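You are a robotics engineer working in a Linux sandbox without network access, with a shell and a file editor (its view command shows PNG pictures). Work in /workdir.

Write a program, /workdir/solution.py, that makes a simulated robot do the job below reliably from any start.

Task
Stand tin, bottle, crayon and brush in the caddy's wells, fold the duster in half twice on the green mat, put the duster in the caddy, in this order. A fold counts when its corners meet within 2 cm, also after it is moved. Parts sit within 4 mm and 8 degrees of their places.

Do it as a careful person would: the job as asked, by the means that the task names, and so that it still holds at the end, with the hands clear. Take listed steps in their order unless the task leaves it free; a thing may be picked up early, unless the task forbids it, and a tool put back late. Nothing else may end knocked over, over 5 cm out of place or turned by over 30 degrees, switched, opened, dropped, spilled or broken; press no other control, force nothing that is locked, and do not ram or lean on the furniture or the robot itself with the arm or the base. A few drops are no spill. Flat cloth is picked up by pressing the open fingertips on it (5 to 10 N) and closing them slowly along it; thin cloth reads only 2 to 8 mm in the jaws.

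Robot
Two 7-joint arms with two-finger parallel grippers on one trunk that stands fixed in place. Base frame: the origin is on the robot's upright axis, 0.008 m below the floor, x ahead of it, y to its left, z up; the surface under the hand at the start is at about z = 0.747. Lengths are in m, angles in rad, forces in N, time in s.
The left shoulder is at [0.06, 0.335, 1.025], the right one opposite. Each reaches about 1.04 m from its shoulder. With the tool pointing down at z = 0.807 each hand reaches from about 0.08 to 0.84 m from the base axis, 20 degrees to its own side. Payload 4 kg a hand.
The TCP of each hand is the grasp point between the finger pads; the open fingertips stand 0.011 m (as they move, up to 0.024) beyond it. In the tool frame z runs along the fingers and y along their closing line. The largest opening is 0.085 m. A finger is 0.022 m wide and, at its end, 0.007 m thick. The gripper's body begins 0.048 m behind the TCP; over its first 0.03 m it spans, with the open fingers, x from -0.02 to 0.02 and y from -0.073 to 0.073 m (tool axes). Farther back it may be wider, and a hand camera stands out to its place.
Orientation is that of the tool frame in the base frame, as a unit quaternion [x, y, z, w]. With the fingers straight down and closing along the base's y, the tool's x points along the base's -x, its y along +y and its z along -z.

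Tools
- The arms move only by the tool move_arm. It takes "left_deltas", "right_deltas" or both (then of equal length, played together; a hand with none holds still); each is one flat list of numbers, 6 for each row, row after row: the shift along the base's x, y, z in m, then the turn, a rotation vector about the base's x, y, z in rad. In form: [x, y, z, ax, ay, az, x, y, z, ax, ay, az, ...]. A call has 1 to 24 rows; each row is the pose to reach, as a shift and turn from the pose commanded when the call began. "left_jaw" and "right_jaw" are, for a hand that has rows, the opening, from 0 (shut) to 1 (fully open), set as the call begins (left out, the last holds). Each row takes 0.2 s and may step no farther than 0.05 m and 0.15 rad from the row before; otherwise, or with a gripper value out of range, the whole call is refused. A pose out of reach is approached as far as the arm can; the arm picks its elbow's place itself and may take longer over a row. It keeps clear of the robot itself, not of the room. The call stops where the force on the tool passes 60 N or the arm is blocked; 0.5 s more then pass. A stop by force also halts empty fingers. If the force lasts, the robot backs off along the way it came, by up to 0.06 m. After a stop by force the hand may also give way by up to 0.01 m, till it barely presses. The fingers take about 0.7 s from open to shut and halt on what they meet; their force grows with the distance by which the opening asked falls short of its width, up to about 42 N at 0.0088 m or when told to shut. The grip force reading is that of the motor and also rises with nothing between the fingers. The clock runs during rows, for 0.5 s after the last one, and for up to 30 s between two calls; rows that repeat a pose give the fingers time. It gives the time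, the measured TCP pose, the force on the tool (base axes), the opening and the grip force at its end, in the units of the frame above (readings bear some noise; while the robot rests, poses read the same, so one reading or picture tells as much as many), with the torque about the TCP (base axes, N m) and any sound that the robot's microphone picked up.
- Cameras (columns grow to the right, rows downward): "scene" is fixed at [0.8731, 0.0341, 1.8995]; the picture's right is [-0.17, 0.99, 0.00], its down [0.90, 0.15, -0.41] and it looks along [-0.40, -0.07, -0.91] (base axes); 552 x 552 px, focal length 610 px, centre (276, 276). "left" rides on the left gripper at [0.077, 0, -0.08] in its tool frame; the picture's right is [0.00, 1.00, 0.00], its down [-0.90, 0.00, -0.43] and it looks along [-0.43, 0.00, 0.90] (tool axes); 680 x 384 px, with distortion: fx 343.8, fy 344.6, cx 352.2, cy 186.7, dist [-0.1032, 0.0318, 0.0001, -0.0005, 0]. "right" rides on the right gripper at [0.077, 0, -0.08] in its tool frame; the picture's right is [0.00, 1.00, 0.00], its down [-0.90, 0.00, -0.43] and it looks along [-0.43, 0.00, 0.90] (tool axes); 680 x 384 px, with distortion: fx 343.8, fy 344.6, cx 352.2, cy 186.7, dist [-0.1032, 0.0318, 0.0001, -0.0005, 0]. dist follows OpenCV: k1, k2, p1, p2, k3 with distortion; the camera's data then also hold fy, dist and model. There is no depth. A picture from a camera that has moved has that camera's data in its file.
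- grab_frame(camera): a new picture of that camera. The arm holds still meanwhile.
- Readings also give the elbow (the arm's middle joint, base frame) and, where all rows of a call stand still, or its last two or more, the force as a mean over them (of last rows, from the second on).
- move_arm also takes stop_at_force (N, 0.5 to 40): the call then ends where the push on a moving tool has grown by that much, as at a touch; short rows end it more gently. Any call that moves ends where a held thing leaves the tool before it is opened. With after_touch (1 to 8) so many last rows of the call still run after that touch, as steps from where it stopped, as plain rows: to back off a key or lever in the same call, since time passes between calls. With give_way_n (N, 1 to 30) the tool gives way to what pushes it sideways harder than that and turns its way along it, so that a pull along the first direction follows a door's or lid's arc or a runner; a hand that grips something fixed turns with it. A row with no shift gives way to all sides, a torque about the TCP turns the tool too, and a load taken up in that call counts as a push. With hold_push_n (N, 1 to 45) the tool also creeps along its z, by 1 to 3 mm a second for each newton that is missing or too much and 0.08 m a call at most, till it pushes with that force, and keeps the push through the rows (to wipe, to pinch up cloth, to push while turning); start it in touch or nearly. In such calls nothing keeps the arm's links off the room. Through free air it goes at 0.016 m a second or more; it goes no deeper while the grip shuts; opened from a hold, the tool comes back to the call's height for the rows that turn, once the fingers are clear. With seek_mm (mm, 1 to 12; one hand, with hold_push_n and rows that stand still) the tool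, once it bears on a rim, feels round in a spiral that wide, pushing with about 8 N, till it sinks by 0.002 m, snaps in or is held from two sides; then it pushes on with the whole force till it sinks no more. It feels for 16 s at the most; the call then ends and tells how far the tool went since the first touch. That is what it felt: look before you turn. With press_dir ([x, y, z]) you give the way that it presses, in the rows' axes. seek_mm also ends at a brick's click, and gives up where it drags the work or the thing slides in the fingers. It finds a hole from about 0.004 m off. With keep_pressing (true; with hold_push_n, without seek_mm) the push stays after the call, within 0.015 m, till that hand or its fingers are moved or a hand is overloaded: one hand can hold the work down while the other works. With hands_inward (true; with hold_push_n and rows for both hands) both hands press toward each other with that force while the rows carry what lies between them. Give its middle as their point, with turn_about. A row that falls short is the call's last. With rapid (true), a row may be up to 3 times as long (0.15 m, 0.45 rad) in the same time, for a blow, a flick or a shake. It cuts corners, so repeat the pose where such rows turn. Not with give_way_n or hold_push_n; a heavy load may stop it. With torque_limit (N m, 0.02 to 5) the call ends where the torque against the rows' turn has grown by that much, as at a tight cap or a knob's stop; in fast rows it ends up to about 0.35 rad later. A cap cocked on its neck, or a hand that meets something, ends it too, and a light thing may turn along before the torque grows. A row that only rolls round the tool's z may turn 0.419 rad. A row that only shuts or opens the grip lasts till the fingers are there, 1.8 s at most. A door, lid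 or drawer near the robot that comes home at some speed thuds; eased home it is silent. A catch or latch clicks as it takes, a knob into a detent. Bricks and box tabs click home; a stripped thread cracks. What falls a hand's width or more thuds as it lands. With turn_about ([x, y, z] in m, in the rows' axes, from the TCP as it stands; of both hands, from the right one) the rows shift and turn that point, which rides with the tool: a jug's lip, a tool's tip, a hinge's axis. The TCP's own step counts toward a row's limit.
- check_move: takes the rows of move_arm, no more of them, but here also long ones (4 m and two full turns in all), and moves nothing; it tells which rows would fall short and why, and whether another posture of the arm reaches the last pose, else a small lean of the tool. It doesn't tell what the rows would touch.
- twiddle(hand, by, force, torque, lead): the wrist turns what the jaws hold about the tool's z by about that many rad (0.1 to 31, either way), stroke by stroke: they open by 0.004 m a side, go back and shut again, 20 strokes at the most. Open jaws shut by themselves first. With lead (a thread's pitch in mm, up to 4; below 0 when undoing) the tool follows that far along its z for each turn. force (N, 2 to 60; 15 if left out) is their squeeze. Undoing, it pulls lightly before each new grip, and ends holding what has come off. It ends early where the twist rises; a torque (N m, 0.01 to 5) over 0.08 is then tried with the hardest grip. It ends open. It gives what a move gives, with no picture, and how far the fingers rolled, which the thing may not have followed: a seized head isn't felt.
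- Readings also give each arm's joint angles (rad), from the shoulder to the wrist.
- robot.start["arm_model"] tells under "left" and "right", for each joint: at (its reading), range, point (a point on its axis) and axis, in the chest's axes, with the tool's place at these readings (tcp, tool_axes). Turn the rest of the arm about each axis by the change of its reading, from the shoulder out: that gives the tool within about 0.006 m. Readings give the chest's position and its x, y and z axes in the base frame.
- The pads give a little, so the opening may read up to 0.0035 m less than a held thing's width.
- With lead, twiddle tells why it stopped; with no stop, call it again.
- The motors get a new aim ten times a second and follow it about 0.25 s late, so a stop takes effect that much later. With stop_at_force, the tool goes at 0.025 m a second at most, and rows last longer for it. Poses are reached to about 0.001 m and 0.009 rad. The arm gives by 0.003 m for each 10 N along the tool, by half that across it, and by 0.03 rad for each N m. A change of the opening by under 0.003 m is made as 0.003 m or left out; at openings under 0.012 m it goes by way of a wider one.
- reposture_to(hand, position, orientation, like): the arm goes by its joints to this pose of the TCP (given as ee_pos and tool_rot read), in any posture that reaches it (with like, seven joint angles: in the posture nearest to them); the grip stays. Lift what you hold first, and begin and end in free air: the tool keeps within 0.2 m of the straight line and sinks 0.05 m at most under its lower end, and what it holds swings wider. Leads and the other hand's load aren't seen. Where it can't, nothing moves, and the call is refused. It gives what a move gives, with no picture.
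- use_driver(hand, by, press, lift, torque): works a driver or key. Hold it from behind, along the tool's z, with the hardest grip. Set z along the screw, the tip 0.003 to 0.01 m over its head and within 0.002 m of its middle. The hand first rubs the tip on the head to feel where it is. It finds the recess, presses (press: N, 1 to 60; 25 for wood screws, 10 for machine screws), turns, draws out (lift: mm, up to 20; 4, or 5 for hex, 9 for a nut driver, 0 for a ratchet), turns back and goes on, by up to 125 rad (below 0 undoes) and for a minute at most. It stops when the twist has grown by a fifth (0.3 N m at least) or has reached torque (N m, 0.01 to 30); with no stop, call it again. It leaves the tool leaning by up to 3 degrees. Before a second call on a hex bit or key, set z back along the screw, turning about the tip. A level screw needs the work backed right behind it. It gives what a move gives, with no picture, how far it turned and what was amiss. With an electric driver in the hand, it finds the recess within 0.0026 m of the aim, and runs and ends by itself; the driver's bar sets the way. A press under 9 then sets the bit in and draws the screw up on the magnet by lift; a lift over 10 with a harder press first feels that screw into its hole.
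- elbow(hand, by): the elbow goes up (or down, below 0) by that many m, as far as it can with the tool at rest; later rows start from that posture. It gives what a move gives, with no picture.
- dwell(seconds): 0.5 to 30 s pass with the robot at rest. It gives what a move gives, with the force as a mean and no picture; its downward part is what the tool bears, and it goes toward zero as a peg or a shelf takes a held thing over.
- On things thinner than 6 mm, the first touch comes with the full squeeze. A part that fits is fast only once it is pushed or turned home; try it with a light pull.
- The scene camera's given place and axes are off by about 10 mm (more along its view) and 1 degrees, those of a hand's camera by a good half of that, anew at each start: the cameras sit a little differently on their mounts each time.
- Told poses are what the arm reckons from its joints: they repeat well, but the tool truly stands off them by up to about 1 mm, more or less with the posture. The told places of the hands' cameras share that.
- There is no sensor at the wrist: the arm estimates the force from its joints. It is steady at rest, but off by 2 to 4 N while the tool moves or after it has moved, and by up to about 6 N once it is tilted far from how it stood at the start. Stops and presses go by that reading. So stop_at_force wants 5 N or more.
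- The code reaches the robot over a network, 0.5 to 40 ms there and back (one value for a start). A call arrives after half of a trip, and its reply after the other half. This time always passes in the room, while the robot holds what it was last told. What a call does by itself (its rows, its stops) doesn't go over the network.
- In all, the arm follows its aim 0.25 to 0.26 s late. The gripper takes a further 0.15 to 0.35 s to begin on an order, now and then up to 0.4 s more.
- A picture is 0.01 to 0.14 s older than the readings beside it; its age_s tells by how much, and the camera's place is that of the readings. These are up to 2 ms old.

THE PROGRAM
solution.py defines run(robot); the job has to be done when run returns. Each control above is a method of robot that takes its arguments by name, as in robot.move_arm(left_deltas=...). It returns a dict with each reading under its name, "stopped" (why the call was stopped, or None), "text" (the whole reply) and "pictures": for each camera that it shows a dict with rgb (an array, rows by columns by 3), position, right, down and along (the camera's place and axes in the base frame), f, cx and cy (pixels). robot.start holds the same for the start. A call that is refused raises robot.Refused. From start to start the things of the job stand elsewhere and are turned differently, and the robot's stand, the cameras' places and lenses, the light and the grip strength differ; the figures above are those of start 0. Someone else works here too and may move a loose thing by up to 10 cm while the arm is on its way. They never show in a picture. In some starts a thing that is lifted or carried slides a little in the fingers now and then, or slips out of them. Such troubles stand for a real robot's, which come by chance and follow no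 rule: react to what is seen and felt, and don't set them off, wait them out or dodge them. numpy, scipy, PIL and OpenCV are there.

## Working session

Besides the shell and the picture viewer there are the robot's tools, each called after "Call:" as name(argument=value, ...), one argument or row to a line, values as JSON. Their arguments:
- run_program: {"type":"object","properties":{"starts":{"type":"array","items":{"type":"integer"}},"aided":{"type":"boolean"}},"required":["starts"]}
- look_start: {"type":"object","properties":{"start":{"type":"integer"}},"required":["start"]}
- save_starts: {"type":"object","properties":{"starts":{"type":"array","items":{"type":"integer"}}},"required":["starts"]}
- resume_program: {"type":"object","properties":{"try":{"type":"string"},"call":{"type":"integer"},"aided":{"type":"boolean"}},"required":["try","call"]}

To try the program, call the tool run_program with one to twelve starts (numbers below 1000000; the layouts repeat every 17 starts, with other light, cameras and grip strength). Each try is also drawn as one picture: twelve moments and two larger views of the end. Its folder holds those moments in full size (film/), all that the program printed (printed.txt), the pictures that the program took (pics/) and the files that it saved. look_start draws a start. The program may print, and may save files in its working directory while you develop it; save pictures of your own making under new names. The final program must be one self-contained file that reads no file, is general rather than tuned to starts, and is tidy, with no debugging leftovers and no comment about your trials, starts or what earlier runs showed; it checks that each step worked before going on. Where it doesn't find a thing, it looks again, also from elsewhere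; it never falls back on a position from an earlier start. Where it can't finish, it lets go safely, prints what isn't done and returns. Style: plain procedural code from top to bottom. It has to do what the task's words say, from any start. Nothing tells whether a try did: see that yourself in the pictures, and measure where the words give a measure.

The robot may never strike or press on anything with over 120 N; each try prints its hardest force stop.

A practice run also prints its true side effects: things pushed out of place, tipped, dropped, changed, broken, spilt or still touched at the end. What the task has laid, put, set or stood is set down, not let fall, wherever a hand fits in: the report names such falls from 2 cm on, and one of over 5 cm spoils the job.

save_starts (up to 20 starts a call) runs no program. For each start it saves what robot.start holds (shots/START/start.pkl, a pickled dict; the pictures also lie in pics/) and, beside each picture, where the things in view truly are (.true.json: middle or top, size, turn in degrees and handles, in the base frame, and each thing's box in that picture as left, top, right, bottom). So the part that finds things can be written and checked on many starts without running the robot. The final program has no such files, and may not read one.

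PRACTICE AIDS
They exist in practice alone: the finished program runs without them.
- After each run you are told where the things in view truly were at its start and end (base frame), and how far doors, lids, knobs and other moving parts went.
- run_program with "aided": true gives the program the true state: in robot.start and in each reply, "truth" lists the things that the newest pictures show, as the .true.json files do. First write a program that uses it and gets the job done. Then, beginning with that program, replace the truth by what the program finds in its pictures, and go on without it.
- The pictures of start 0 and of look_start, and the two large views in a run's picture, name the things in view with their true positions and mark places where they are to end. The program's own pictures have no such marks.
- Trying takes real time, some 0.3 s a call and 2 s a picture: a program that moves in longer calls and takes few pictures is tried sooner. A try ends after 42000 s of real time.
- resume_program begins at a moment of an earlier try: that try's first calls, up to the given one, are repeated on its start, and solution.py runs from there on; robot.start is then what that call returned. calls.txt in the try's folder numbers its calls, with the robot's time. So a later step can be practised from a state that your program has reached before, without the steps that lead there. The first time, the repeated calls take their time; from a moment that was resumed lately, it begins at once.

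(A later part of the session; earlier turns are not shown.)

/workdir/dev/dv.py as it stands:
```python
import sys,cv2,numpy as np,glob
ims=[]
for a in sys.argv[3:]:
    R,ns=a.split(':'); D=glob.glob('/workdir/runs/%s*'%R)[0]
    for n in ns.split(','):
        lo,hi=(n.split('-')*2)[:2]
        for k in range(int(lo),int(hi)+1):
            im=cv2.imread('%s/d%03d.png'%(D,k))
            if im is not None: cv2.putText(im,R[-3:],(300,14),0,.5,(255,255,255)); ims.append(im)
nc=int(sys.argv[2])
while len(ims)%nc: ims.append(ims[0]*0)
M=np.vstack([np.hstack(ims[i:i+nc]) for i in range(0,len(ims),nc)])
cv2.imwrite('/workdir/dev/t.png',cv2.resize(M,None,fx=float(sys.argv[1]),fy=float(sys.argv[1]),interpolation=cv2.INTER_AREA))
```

View /workdir/dev/t.png

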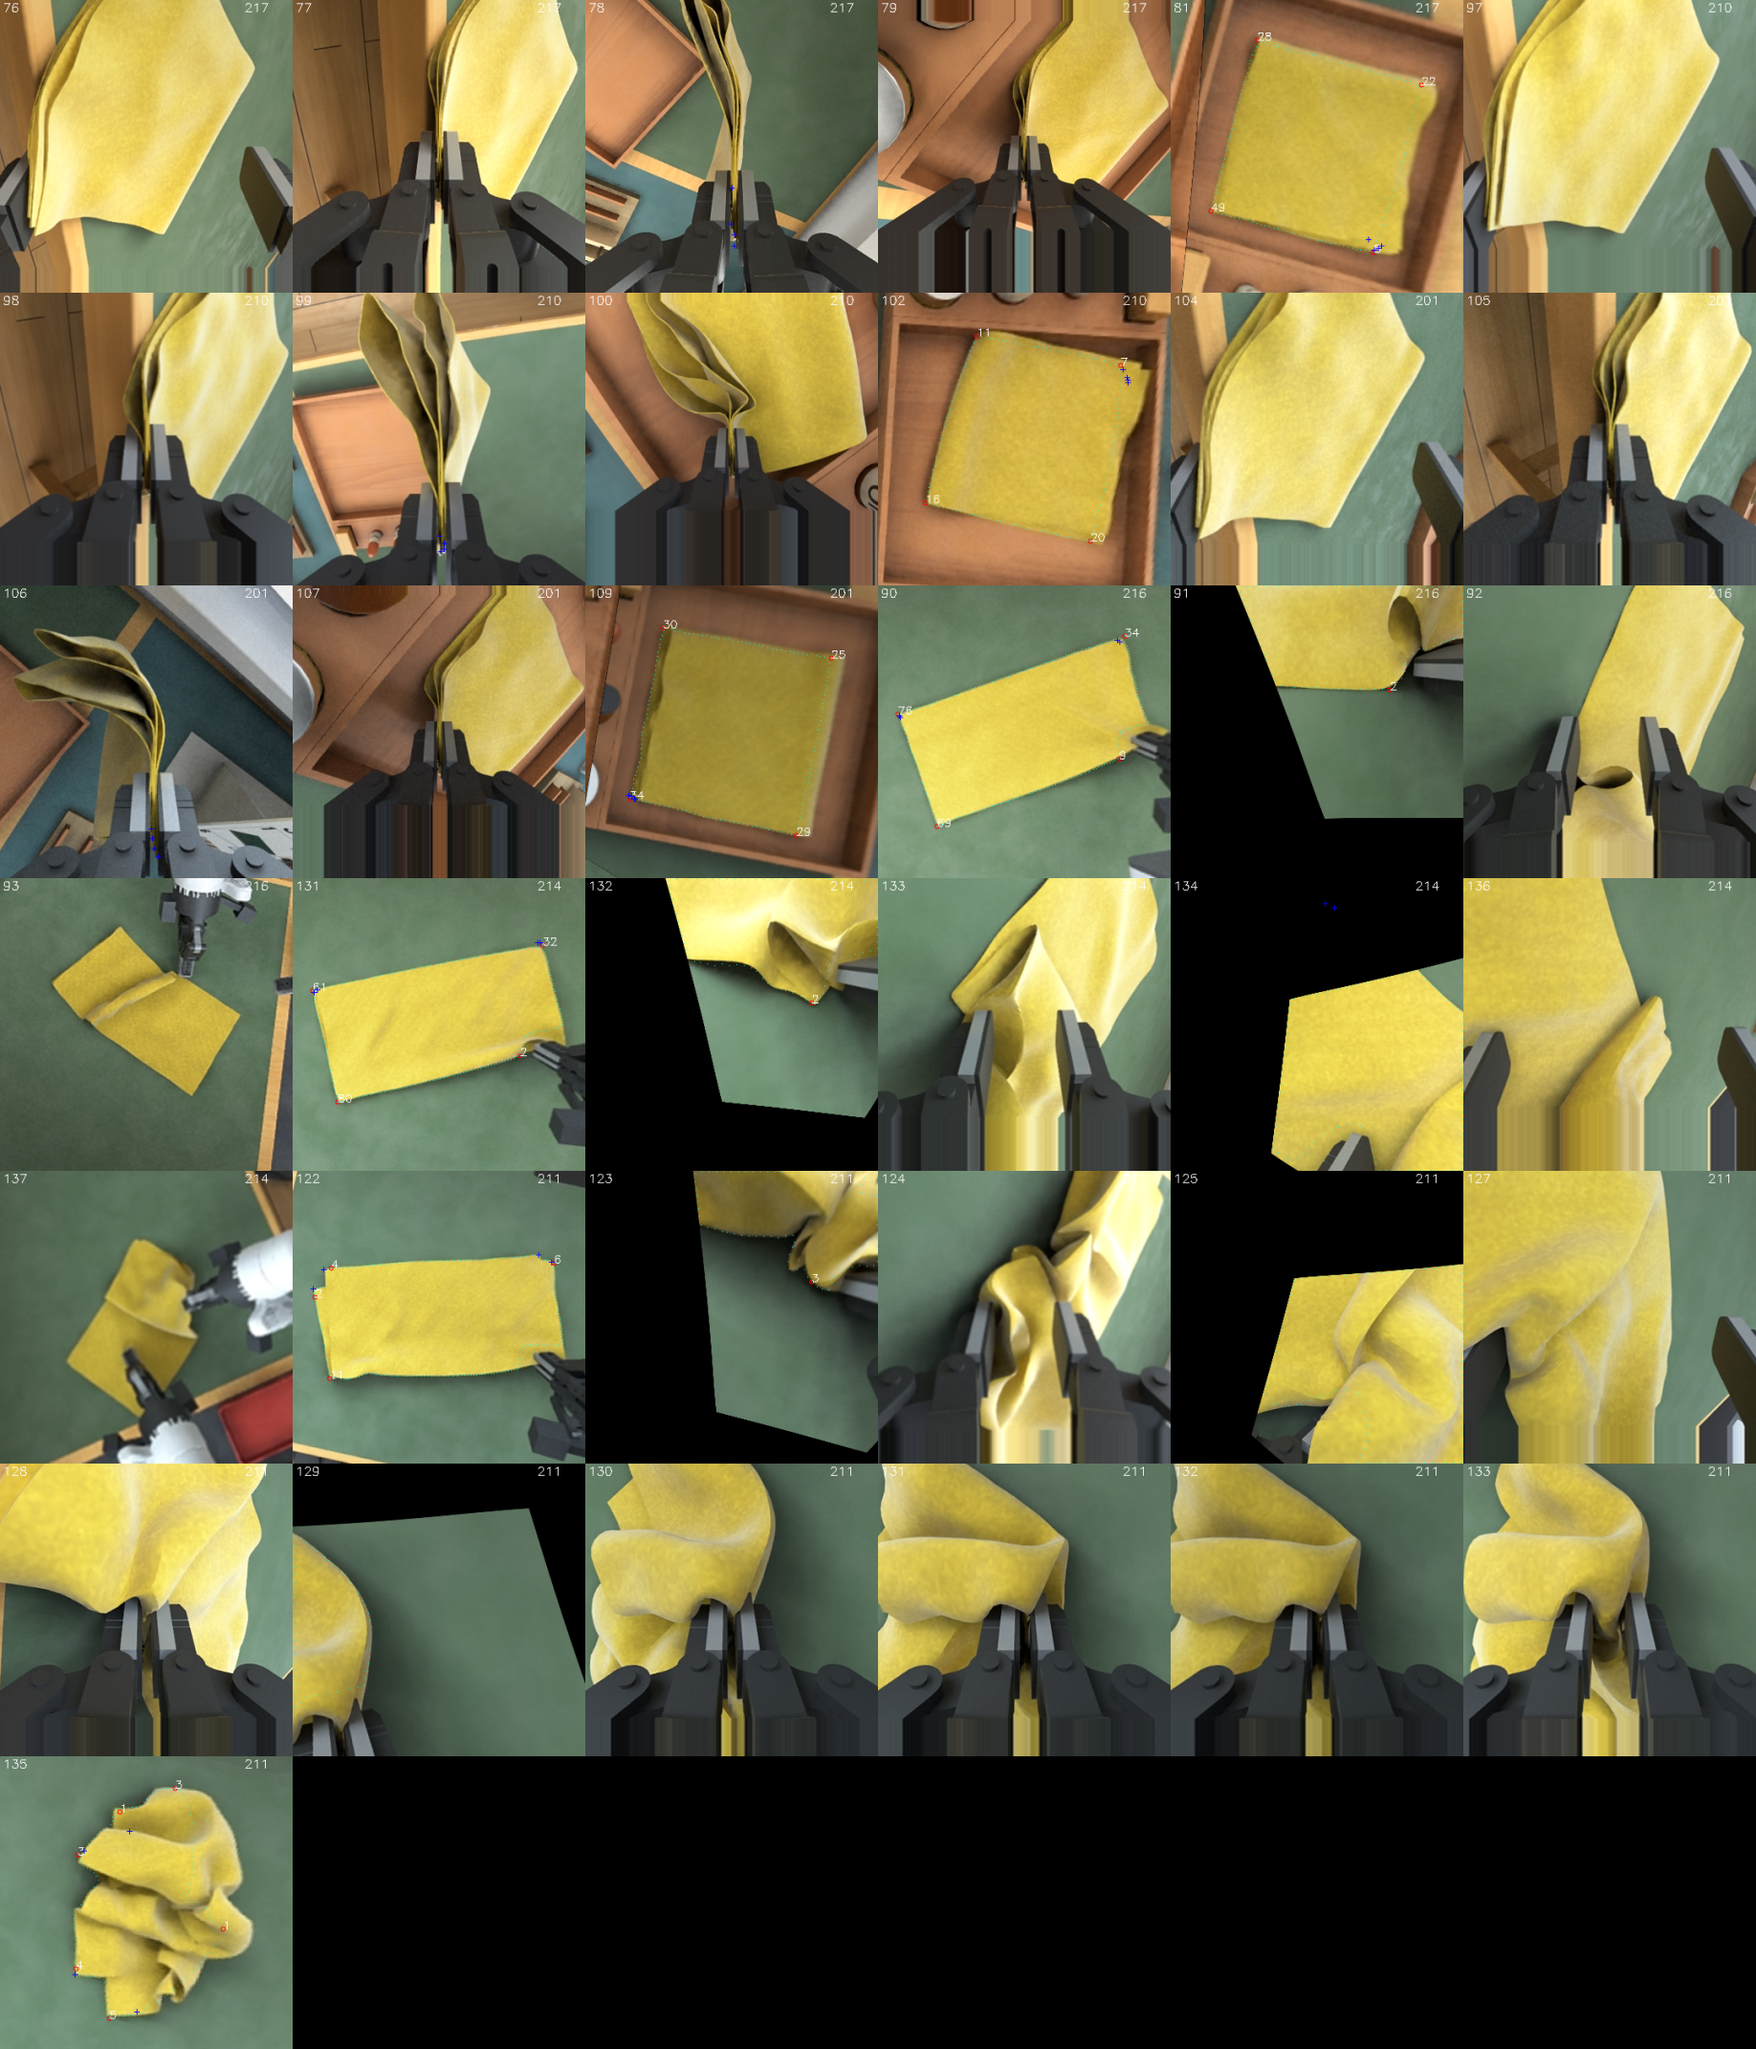

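```bash
cd /workdir && sed -i 's/im=cv2.imread(\(.*\))$/im=cv2.imread(\1) if glob.glob(\1) else None/' dev/dv.py; cat dev/hh.py; python3 dev/hh.py 130 | cut -c1-220; python3 dev/hh.py 127 | cut -c1-220
```

```text
import sys,glob,re,cv2,numpy as np
# table of shake-outs; writes montage of (half, round, shut, result) for those selected
rows=[]
for P in sys.argv[2:]:
  for R in sorted(glob.glob('/workdir/runs/%s*'%P)):
    d={}
    for l in open(R+'/log.txt'):
        if not l[:3].strip().isdigit(): continue
        n=int(l.split()[0])
        if 'ROUND' in l:
            a=float(re.search(r'area (\S+)',l).group(1))
            if 'shut' in d: rows.append((R,d,n,a))
            d={'a0':a,'n0':n}
        elif ' half ' in l: d['half']=n; d['h']=' '.join(l.split('half')[1].split()[:-2])
        elif ' round None' in l: d['round']=n
        elif ' shut None' in l: d['shut']=n; d['w']=l.split('None')[1].strip()
        elif ' C [' in l: d['C2' if 'shut' in d else 'C1']=l[4:].strip()
sel=[]
for R,d,n,a in rows:
    print(R[14:],d['shut'],d['a0'],'->',a,'|',d.get('h'),'|',d.get('C1'),'|',d.get('C2','').split('BD')[-1],d['w'])
    if eval(sys.argv[1]): sel+=[cv2.imread('%s/d%03d.png'%(R,k)) for k in (d['half'],d['round'],d['shut'],n)]
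if sel:
    sel+=[np.zeros_like(sel[0])]*(-len(sel)%8)
    cv2.imwrite('/workdir/dev/t.png',cv2.resize(np.vstack([np.hstack(sel[i:i+8]) for i in range(0,len(sel),8)]),None,fx=.68,fy=.68,interpolation=cv2.INTER_AREA))
```

```bash
cd /workdir && python3 dev/hh.py "a<0.88" 130 127 | cut -c1-220; for s in 205 210 211 214 216; do echo $s; grep -E "ACT|round None|shut None| C \[|!stop|!short|ROUND" runs/130_start$s/log.txt | awk '/ACT c/{b=$0;k=1;next} k{b=b"\n"substr($0,1,170)} /ACT h/{k=0} /ROUND/{if(k)print b;k=0}'; done
```

```text
130_start201 63 0.16 -> 0.84 | [581 135 372] err [-8 -5 4] next 110 | C [ 13   0 -41] BD [[-244, 27, 27], [-238, -78, -15]] |  [[-24, -23, 20], [-20, 27, 84]] [0.0019, 0.0016]
130_start201 81 0.77 -> 0.89 | [525 121 371] err [ 13 -16 7] next 88 | C [ 18   0 -22] BD [[-250, 34, -32], [-238, -52, 8]] |  [[-22, 0, -30], [-14, -51, 76]] [0.0016, 0.0016]
130_start205 59 0.23 -> 0.26 | [582 126 313] err [-4 -6 6] next 77 | C [ 15   1 -33] BD [[-245, 61, -7], [-229, -67, 24]] |  [[-21, 64, 45], [-6, -64, 77]] [0.0, 0.0017]
130_start205 75 0.26 -> 0.94 | [498 74 348] err [ 19 -23 12] next 46 | C [ 23   3 -17] BD [[-254, 52, -33], [-223, -55, 45]] |  [[-19, -4, -66], [-6, -68, 73]] [0.0017, 0.0019]
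130_start207 67 0.17 -> 0.98 | [567 102 364] err [-13 6 18] next 77 | C [ 20   3 -48] BD [[-229, 39, -48], [-219, -73, 8]] |  [[-5, 0, -25], [5, -72, 63]] [0.0015, 0.0011]
130_start208 53 0.22 -> 0.88 | [529 118 306] err [ 10 -11 8] next 106 | C [ 17   0 -27] BD [[-238, 50, -15], [-227, -65, 41]] |  [[-7, -18, 23], [-6, 1, -47]] [0.0015, 0.0015]
130_start210 58 0.23 -> 0.22 | [591 132 347] err [-10 1 2] next 2 | C [ 15   0 -36] BD [[-246, -55, 13], [43, 0, -32]] |  [[-22, -60, 70], [267, -2, 22]] [0.0, 0.0016]
130_start210 74 0.22 -> 0.96 | [581 95 318] err [ 1 2 11] next 63 | C [ 13   0 -43] BD [[-240, 44, 37], [-230, -71, -12]] |  [[-15, 48, 86], [-4, -2, -60]] [0.0016, 0.0016]
130_start211 53 0.23 -> 0.51 | [544 112 388] err [ 0 -14 9] next 34 | C [ -7   0 -33] BD [[-264, -59, -48], [-251, -43, -43]] |  [[-45, -58, 30], [-29, -46, 42]] [0.0015, 0.0015]
130_start211 69 0.51 -> 0.35 | [560 172 363] err [ 1 -40 -3] next 20 | C [17  0  0] BD [[-233, -11, 4], [-199, -32, 77]] |  [[-39, -6, 43], [-13, -13, 112]] [0.0, 0.0021]
130_start211 85 0.35 -> 0.47 | [553 109 471] err [ -8 -50 -7] next 10 | C [ 6 -9 17] BD [[-281, -22, -66], [-238, -27, -63]] |  [[-51, -2, -46], [-10, 0, -35]] [0.0021, 0.0015]
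130_start211 101 0.47 -> 0.98 | [566 101 317] err [ -1 -12 19] next 86 | C [ 30   1 -21] BD [[-248, 25, -82], [-216, -4, -7]] |  [[-23, 4, -42], [9, 2, 42]] [0.0015, 0.0015]
130_start211 117 0.98 -> 0.98 | [521 49 322] err [2 3 7] next 77 | C [ 18   0 -37] BD [[-232, -34, -76], [-227, 73, 12]] |  [[-14, -1, -44], [-2, 77, 78]] [0.0015, 0.0015]
130_start211 152 0.19 -> 0.87 | [608 115 453] err [ 16 -19 10] next 48 | C [28  2 -5] BD [[-255, 17, -40], [-189, -93, -8]] |  [[-17, -1, -55], [33, -78, 13]] [0.0021, 0.0015]
130_start211 168 0.87 -> 0.76 | [519 101 328] err [-13 -6 -13] next 46 | C [ -4   0 -27] BD [[-239, 4, -31], [-224, 66, -47]] |  [[-16, -8, 43], [-1, 0, -35]] [0.0015, 0.0021]
130_start212 53 0.24 -> 0.57 | [594 124 460] err [-13 -9 -1] next 37 | C [ 11   0 -37] BD [[-246, -44, 11], [-191, 49, 29]] |  [[-22, -41, 58], [24, 38, 32]] [0.0016, 0.0016]
130_start212 69 0.57 -> 0.6 | [545 65 323] err [-3 -3 5] next 58 | C [  9  -1 -36] BD [[-241, -62, -3], [-238, 26, 14]] |  [[-24, -50, 54], [-7, 47, 100]] [0.002, 0.0016]
130_start212 85 0.6 -> 0.97 | [551 122 308] err [-4 6 5] next 78 | C [ -7  -3 -51] BD [[-255, 55, 27], [-241, -39, -42]] |  [[-30, 56, 81], [-4, 1, -57]] [0.0016, 0.0016]
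130_start212 120 0.25 -> 0.97 | [576 49 303] err [-4 12 2] next 56 | C [ -9   1 -53] BD [[-256, -67, 31], [-230, 66, -19]] |  [[-43, -39, 109], [-2, -1, -53]] [0.0016, 0.0016]
130_start212 143 0.3 -> 0.94 | [564 109 362] err [ 4 4 13] next 88 | C [ 11   0 -44] BD [[-242, 21, 51], [-235, -45, -71]] |  [[-21, 17, 87], [-12, -1, -43]] [0.0016, 0.0016]
130_start214 62 0.21 -> 0.29 | [526 73 361] err [-3 1 5] next 17 | C [  9   0 -43] BD [[-245, 113, -23], [31, 1, -24]] |  [[-19, -53, 78], [255, 3, 31]] [0.0, 0.002]
130_start214 78 0.29 -> 0.7 | [544 81 317] err [-14 1 5] next 71 | C [ 16   0 -36] BD [[-249, 6, -32], [-213, -63, -53]] |  [[-25, 4, 21], [12, -1, -31]] [0.0016, 0.0016]
130_start214 94 0.7 -> 0.69 | [605 99 307] err [-12 -9 12] next 76 | C [ 25  -1 -28] BD [[-245, -26, 18], [-215, 67, -15]] |  [[-20, -24, 78], [13, -1, -33]] [0.0016, 0.002]
130_start214 110 0.69 -> 0.42 | [557 168 322] err [ 3 -13 3] next 68 | C [ 18   0 -21] BD [[-254, -3, -31], [-228, 11, -44]] |  [[-31, -3, 28], [-5, 16, 17]] [0.0, 0.0016]
130_start214 126 0.42 -> 0.92 | [577 132 327] err [ -7 -24 4] next 71 | C [ 16   0 -12] BD [[-244, 45, -44], [-242, 43, -26]] |  [[-18, 41, 23], [-19, -1, -27]] [0.0016, 0.002]
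130_start214 155 0.35 -> 0.43 | [523 38 385] err [-12 12 2] next 17 | C [ -8   3 -52] BD [[-248, -21, 68], [36, -22, 21]] |  [[-26, 37, 114], [256, -19, 80]] [0.002, 0.0024]
130_start214 171 0.43 -> 0.28 | [577 145 306] err [ -7 -30 -2] next 57 | C [9 0 3] BD [[-219, -68, 9], [-205, 34, -53]] |  [[5, -68, 71], [19, 23, -9]] [0.0, 0.002]
130_start216 53 0.24 -> 0.31 | [540 285 361] err [14 -7 1] next 87 | C [ 12   0 -45] BD [[-243, 25, -55], [-235, -65, 2]] |  [[-18, 25, -2], [-10, -66, 57]] [0.0, 0.0013]
130_start216 69 0.31 -> 0.3 | [590 248 338] err [-12 -8 9] next 94 | C [ 20   0 -28] BD [[-250, 24, -15], [-217, -26, -44]] |  [[-26, 25, 34], [3, -29, 10]] [0.0, 0.0013]
130_start216 85 0.3 -> 0.93 | [498 220 378] err [4 1 4] next 62 | C [ 14   0 -42] BD [[-231, 64, 17], [-231, -87, -21]] |  [[-15, 0, -34], [-9, 63, 78]] [0.0019, 0.0016]
130_start216 109 0.42 -> 0.98 | [544 189 319] err [5 9 4] next 49 | C [  6   0 -46] BD [[-245, 61, -14], [-239, -46, -14]] |  [[-21, 67, 67], [-5, 3, -61]] [0.0016, 0.0016]
130_start217 53 0.21 -> 0.96 | [550 81 337] err [-8 -3 8] next 125 | C [ 15   0 -33] BD [[-245, 30, -45], [-243, 36, -18]] |  [[-19, 41, 44], [-19, 0, -24]] [0.0016, 0.0016]
127_start184 53 0.17 -> 0.96 | [514 84 371] err [11 -3 3] next 98 | C [ 19   0 -34] BD [[-242, -49, -28], [-224, 63, 3]] |  [[-12, 1, -48], [-1, 62, 60]] [0.0016, 0.0016]
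127_start185 53 0.23 -> 0.97 | [496 134 331] err [5 2 3] next 56 | C [ 16   0 -37] BD [[-244, 61, -56], [-235, 16, -39]] |  [[-19, 0, -36], [-11, 4, 15]] [0.0015, 0.0012]
127_start185 135 0.38 -> 0.98 | [536 59 349] err [-1 -1 9] next 77 | C [ 19   0 -33] BD [[-240, 56, -40], [-236, -54, -18]] |  [[-14, -46, 39], [-10, 3, -70]] [0.0015, 0.0015]
127_start186 53 0.19 -> 0.72 | [577 55 292] err [-13 0 5] next 94 | C [ 17  -1 -33] BD [[-248, 23, -33], [-220, -35, -47]] |  [[-25, 19, 24], [5, 0, -15]] [0.0011, 0.0019]
127_start186 69 0.72 -> 0.24 | [609 102 350] err [-13 9 10] next 74 | C [ 23   0 -42] BD [[-240, 37, -18], [-197, 44, -38]] |  [[-15, 40, 37], [25, 39, 4]] [0.0, 0.0015]
127_start186 85 0.24 -> 0.95 | [512 58 387] err [19 -7 4] next 58 | C [ 16   0 -32] BD [[-247, -27, -16], [-234, 78, 1]] |  [[-14, -3, -66], [-9, 75, 69]] [0.0015, 0.0015]
127_start186 154 0.27 -> 0.51 | [536 55 426] err [-16 -3 5] next 5 | C [ 12  -1 -33] BD [[-221, 5, 113], [45, 1, -13]] |  [[6, 24, 172], [269, 2, 41]] [0.0015, 0.0019]
127_start186 170 0.51 -> 0.91 | [583 94 312] err [-1 -3 5] next 80 | C [ 19   0 -36] BD [[-234, 46, -21], [-225, -25, 18]] |  [[-16, 0, -9], [2, -23, 84]] [0.0015, 0.0011]
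127_start187 57 0.22 -> 0.62 | [545 59 407] err [15 3 2] next 72 | C [-15  -1 -38] BD [[-274, 43, 15], [-240, -76, -32]] |  [[-47, 48, 57], [-17, -59, 72]] [0.002, 0.0016]
127_start187 73 0.62 -> 0.79 | [613 95 325] err [-10 -5 0] next 40 | C [ 10   0 -22] BD [[-241, 18, -39], [-239, 14, -56]] |  [[-37, -28, 22], [-19, -3, -69]] [0.0016, 0.002]
127_start187 89 0.79 -> 0.34 | [540 177 356] err [-16 -36 -8] next 27 | C [7 0 4] BD [[-249, -31, 36], [-196, -14, -38]] |  [[-25, -39, 91], [26, -6, 15]] [0.0, 0.002]
127_start187 105 0.34 -> 0.37 | [553 161 387] err [ 3 -39 1] next 55 | C [20 -5  0] BD [[-266, 19, -35], [-220, -52, -40]] |  [[-264, 7, -52], [-226, -17, -54]] [0.0016, 0.0]
127_start187 121 0.37 -> 0.46 | [588 167 435] err [ -4 -31 -1] next 28 | C [-10   0 -17] BD [[-270, 42, -22], [-263, -6, 12]] |  [[-48, 40, 73], [-38, 18, 101]] [0.002, 0.002]
127_start187 137 0.46 -> 0.82 | [533 126 308] err [1 2 8] next 97 | C [ 11   0 -25] BD [[-215, -51, -67], [-214, 11, -45]] |  [[-3, 0, -40], [9, 12, 12]] [0.0016, 0.0016]
127_start187 155 0.76 -> 0.81 | [583 131 363] err [-15 -39 -1] next 26 | C [ 27  -2 -11] BD [[-226, -2, -82], [-188, 36, -18]] |  [[-6, 1, -20], [37, 26, 29]] [0.002, 0.002]
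127_start187 171 0.81 -> 0.97 | [587 136 353] err [-11 -30 2] next 18 | C [15  0 -7] BD [[-270, 54, -48], [-248, -51, -25]] |  [[-46, 3, -54], [-23, -46, 34]] [0.0016, 0.0016]
127_start189 52 0.22 -> 0.29 | [520 88 404] err [14 5 2] next 24 | C [ -2   0 -49] BD [[-253, -54, -13], [-241, 49, 21]] |  [[-28, -55, 35], [-16, 56, 63]] [0.0, 0.0012]
127_start189 68 0.29 -> 0.94 | [587 118 344] err [ 2 0 15] next 43 | C [ 23   0 -37] BD [[-244, 9, -64], [-217, 44, 89]] |  [[-8, 3, -61], [2, 49, 109]] [0.0015, 0.0015]
127_start189 84 0.94 -> 0.57 | [539 63 294] err [-1 -1 4] next 76 | C [ 19   0 -36] BD [[-242, 26, -16], [-122, 18, 45]] |  [[-11, -31, 91], [21, -49, 33]] [0.002, 0.0012]
127_start189 100 0.57 -> 0.95 | [598 116 328] err [1 0 5] next 36 | C [ 14   1 -34] BD [[-247, 51, -45], [-242, -55, 20]] |  [[-21, -53, 87], [-12, -2, -71]] [0.0015, 0.002]
127_start189 116 0.95 -> 0.98 | [559 56 318] err [-6 0 4] next 86 | C [ -1   0 -42] BD [[-248, 72, -20], [-234, 30, -41]] |  [[-24, 60, 23], [-18, 0, -38]] [0.0015, 0.002]
127_start191 52 0.22 -> 0.97 | [567 72 293] err [-14 -13 3] next 110 | C [ 20   0 -18] BD [[-254, 67, -42], [-224, 13, -25]] |  [[-28, 4, -40], [-2, -1, 16]] [0.0017, 0.0017]
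127_start192 52 0.22 -> 0.98 | [510 126 313] err [7 0 8] next 82 | C [ 20   0 -36] BD [[-237, -57, -34], [-225, 82, 0]] |  [[-11, -1, -33], [-1, 84, 57]] [0.0017, 0.0017]
127_start194 71 0.24 -> 0.95 | [517 103 385] err [1 4 2] next 0 | C [  2   0 -39] BD [[-252, -50, 3], [-244, -39, -38]] |  [[-27, -56, 73], [-6, -3, -70]] [0.0015, 0.0011]
127_start194 157 0.39 -> 0.96 | [508 115 327] err [-1 -2 6] next 80 | C [ 18   0 -34] BD [[-242, 69, 2], [-225, -14, -18]] |  [[-17, 0, -34], [1, -22, 42]] [0.0015, 0.0011]
127_start197 52 0.21 -> 0.97 | [496 113 311] err [ 20 -14 20] next 94 | C [ 33   1 -18] BD [[-247, -33, -73], [-213, 34, -56]] |  [[-24, 0, -28], [8, 50, 15]] [0.0014, 0.0014]
127_start197 116 0.27 -> 0.97 | [566 104 272] err [ 0 -2 7] next 123 | C [ 19   1 -34] BD [[-244, 59, 9], [-224, -23, -51]] |  [[-16, 0, -33], [-2, -14, 12]] [0.0014, 0.0011]
127_start197 132 0.97 -> 0.95 | [521 145 340] err [-7 0 -5] next 22 | C [  8   0 -34] BD [[-241, -11, -59], [-215, 20, -14]] |  [[-9, 0, -50], [11, 2, 37]] [0.0014, 0.0014]
127_start197 156 0.42 -> 0.98 | [563 129 345] err [-6 2 12] next 52 | C [ 18   0 -39] BD [[-240, 43, -30], [-223, 58, 3]] |  [[-9, 0, -48], [0, 57, 57]] [0.0014, 0.0014]
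127_start197 172 0.98 -> 0.96 | [575 171 322] err [ 13 -16 -4] next 59 | C [ 11   0 -15] BD [[-258, 39, -47], [-221, -43, 15]] |  [[-27, 3, -51], [6, -48, 64]] [0.0014, 0.0022]
127_start198 66 0.24 -> 0.29 | [507 129 321] err [ 7 -24 0] next 108 | C [15  0 -4] BD [[-226, -56, -4], [-225, 60, 21]] |  [[-2, -50, 34], [1, 61, 81]] [0.0, 0.002]
127_start198 82 0.29 -> 0.94 | [542 132 297] err [-7 1 2] next 64 | C [ 14   0 -30] BD [[-248, -2, -92], [-218, 1, 73]] |  [[-21, -1, -47], [6, 1, 126]] [0.0017, 0.0017]
127_start199 52 0.25 -> 0.97 | [533 268 349] err [12 -5 2] next 104 | C [  8  -1 -45] BD [[-242, -38, -59], [-236, -41, 53]] |  [[-17, 0, -22], [-12, -39, 108]] [0.0015, 0.0015]
127_start199 103 0.27 -> 0.96 | [541 236 275] err [ 0 -2 5] next 122 | C [ 18   0 -35] BD [[-248, -33, -26], [-226, 20, -29]] |  [[-23, 0, -5], [-2, 2, 17]] [0.0015, 0.0012]
127_start199 119 0.96 -> 0.25 | [545 230 340] err [ 3 -24 9] next 62 | C [ 24   0 -15] BD [[-248, -67, -24], [-217, -36, -18]] |  [[-27, -51, 56], [9, -32, 19]] [0.0, 0.0015]
127_start199 135 0.25 -> 0.27 | [579 231 382] err [ 8 -8 10] next 50 | C [ 25  -1 -23] BD [[-244, -11, -20], [-217, -9, 64]] |  [[-19, -13, 35], [8, -10, 120]] [0.0, 0.0015]
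127_start199 151 0.27 -> 0.94 | [604 228 335] err [19 -1 4] next 48 | C [ 22  12 -40] BD [[-226, 63, -71], [-219, -46, 5]] |  [[5, -48, 70], [3, 3, -72]] [0.0015, 0.0015]
127_start199 167 0.94 -> 0.86 | [553 232 304] err [ 4 -5 3] next 78 | C [ 16   0 -30] BD [[-243, 45, -3], [-226, 22, 50]] |  [[-19, 0, -18], [-2, 27, 102]] [0.0015, 0.0012]
127_start200 52 0.21 -> 0.97 | [577 103 316] err [-11 -6 5] next 102 | C [ 13   0 -30] BD [[-245, 69, -18], [-240, -65, -22]] |  [[-18, 0, -43], [-16, -64, 41]] [0.0016, 0.0016]
127_start200 114 0.25 -> 0.56 | [598 95 390] err [ 17 59 -51] next 11 | C [-50  39 -20] BD [[-277, 48, 28], [-52, -63, -10]] |  [[-64, 41, 77], [187, -35, 2]] [0.002, 0.0023]
127_start200 130 0.56 -> 0.56 | [563 107 398] err [-11 43 -32] next 42 | C [-27 -15 -76] BD [[-253, -38, 70], [-114, 12, 74]] |  [[-27, -56, 118], [109, -8, 127]] [0.002, 0.002]
127_start200 146 0.56 -> 0.64 | [591 83 311] err [ -5 -19 13] next 72 | C [ 27   1 -15] BD [[-255, -19, -14], [-213, 25, -21]] |  [[-31, -18, 51], [10, 1, -23]] [0.0016, 0.0016]
127_start200 162 0.64 -> 0.95 | [560 93 351] err [-10 24 4] next 28 | C [  8   1 -63] BD [[-227, 44, 105], [-207, -46, -53]] |  [[-8, -31, 143], [20, 10, -67]] [0.0016, 0.0016]
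205
 57 ACT c 0.0017
 58    round None  [0.0403, 0.0017]
 58       C [ 15   1 -33] BD [[-245, 61, -7], [-229, -67, 24]]
 59    shut None  [0.0, 0.0017]
 59       C [ 15   1 -33] BD [[-21, 64, 45], [-6, -64, 77]]
 61 ROUND 1 344.7 area 0.26 0000 h [14 17 18 26] depth [13 18 47 26] [ 53 346 137 347] [358 356] True 
210
 56 ACT c 0.0021
 57    round None  [0.0408, 0.0016]
 57       C [ 15   0 -36] BD [[-246, -55, 13], [43, 0, -32]]
 58    shut None  [0.0, 0.0016]
 58       C [ 15   0 -36] BD [[-22, -60, 70], [267, -2, 22]]
 60 ROUND 1 336.3 area 0.22 1110 h [18 -2 19 17] depth [ 4 28 38 33] [272 122 247  72] [286 266] True 
211
 67 ACT c 0.0021
 68    round None  [0.0399, 0.0021]
 68       C [17  0  0] BD [[-233, -11, 4], [-199, -32, 77]]
 69    shut None  [0.0, 0.0021]
 69       C [ 13   1 -14] BD [[-39, -6, 43], [-13, -13, 112]]
 71 ROUND 2 472.8 area 0.35 0000 h [10  8 15 14] depth [20 45 92  2] [274 207 235 207] [325 331] True 
214
 60 ACT c 0.002
 61    round None  [0.04, 0.002]
 61       C [  9   0 -43] BD [[-245, 113, -23], [31, 1, -24]]
 62    shut None  [0.0, 0.002]
 62       C [  9   0 -43] BD [[-19, -53, 78], [255, 3, 31]]
 64 ROUND 1 360.1 area 0.29 0000 h [24 -8 21 34] depth [53 36 55 23] [ 95 316 137 317] [331 342] True 
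108 ACT c 0.0016
109    round None  [0.04, 0.0016]
109       C [ 18   0 -21] BD [[-254, -3, -31], [-228, 11, -44]]
110    shut None  [0.0, 0.0016]
110       C [ 18   0 -21] BD [[-31, -3, 28], [-5, 16, 17]]
112 ROUND 4 717.5 area 0.42 0000 h [21  9 19 21] depth [42 43 57 28] [351 172 354 115] [373 386] False 
169 ACT c 0.002
170    round None  [0.04, 0.002]
170       C [9 0 3] BD [[-219, -68, 9], [-205, 34, -53]]
171    shut None  [0.0, 0.002]
171       C [9 0 3] BD [[5, -68, 71], [19, 23, -9]]
173 ROUND 2 1216.2 area 0.28 0100 h [ 6 -6  8 -9] depth [54 43 44 16] [ 82 335  98 331] [342 348] True 
216
 51 ACT c 0.0013
 52    round None  [0.0406, 0.0013]
 52       C [ 12   0 -45] BD [[-243, 25, -55], [-235, -65, 2]]
 53    shut None  [0.0, 0.0013]
 53       C [ 12   0 -45] BD [[-18, 25, -2], [-10, -66, 57]]
 55 ROUND 1 326.3 area 0.31 0000 h [12 19  5  1] depth [46 42 29 18] [ 76 359 145 353] [361 381] True 
 67 ACT c 0.0013
 68    round None  [0.0397, 0.0013]
 68       C [ 20   0 -28] BD [[-250, 24, -15], [-217, -26, -44]]
 69    shut None  [0.0, 0.0013]
 69       C [ 20   0 -28] BD [[-26, 25, 34], [3, -29, 10]]
 71 ROUND 2 444.7 area 0.30 0100 h [12 22 11 16] depth [25 17 56  5] [339  97 343  75] [348 355] True 
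```

View /workdir/dev/t.png

```text
read_image /workdir/dev/t.png failed: ret.returncode=1, ret.stderr=b'convert: the picture is 1958x4651 pixels; each side may be at most 4096\n'
```

```bash
cd /workdir && python3 dev/dv.py 0.68 8 130_start205:57,58,59,61 130_start214:76,77,78,80,92,93,94,96,108,109,110,112 130_start216:51,52,53,55,67,68,69,71 130_start212:51,52,53,55,67,68,69,71 130_start201:61,62,63,65 127_start186:51,52,53,55,67,68,69,71 127_start189:50,51,52,54 130_start210:72,73,74,76 130_start217:51,52,53,55
```

```text
(no output)
```

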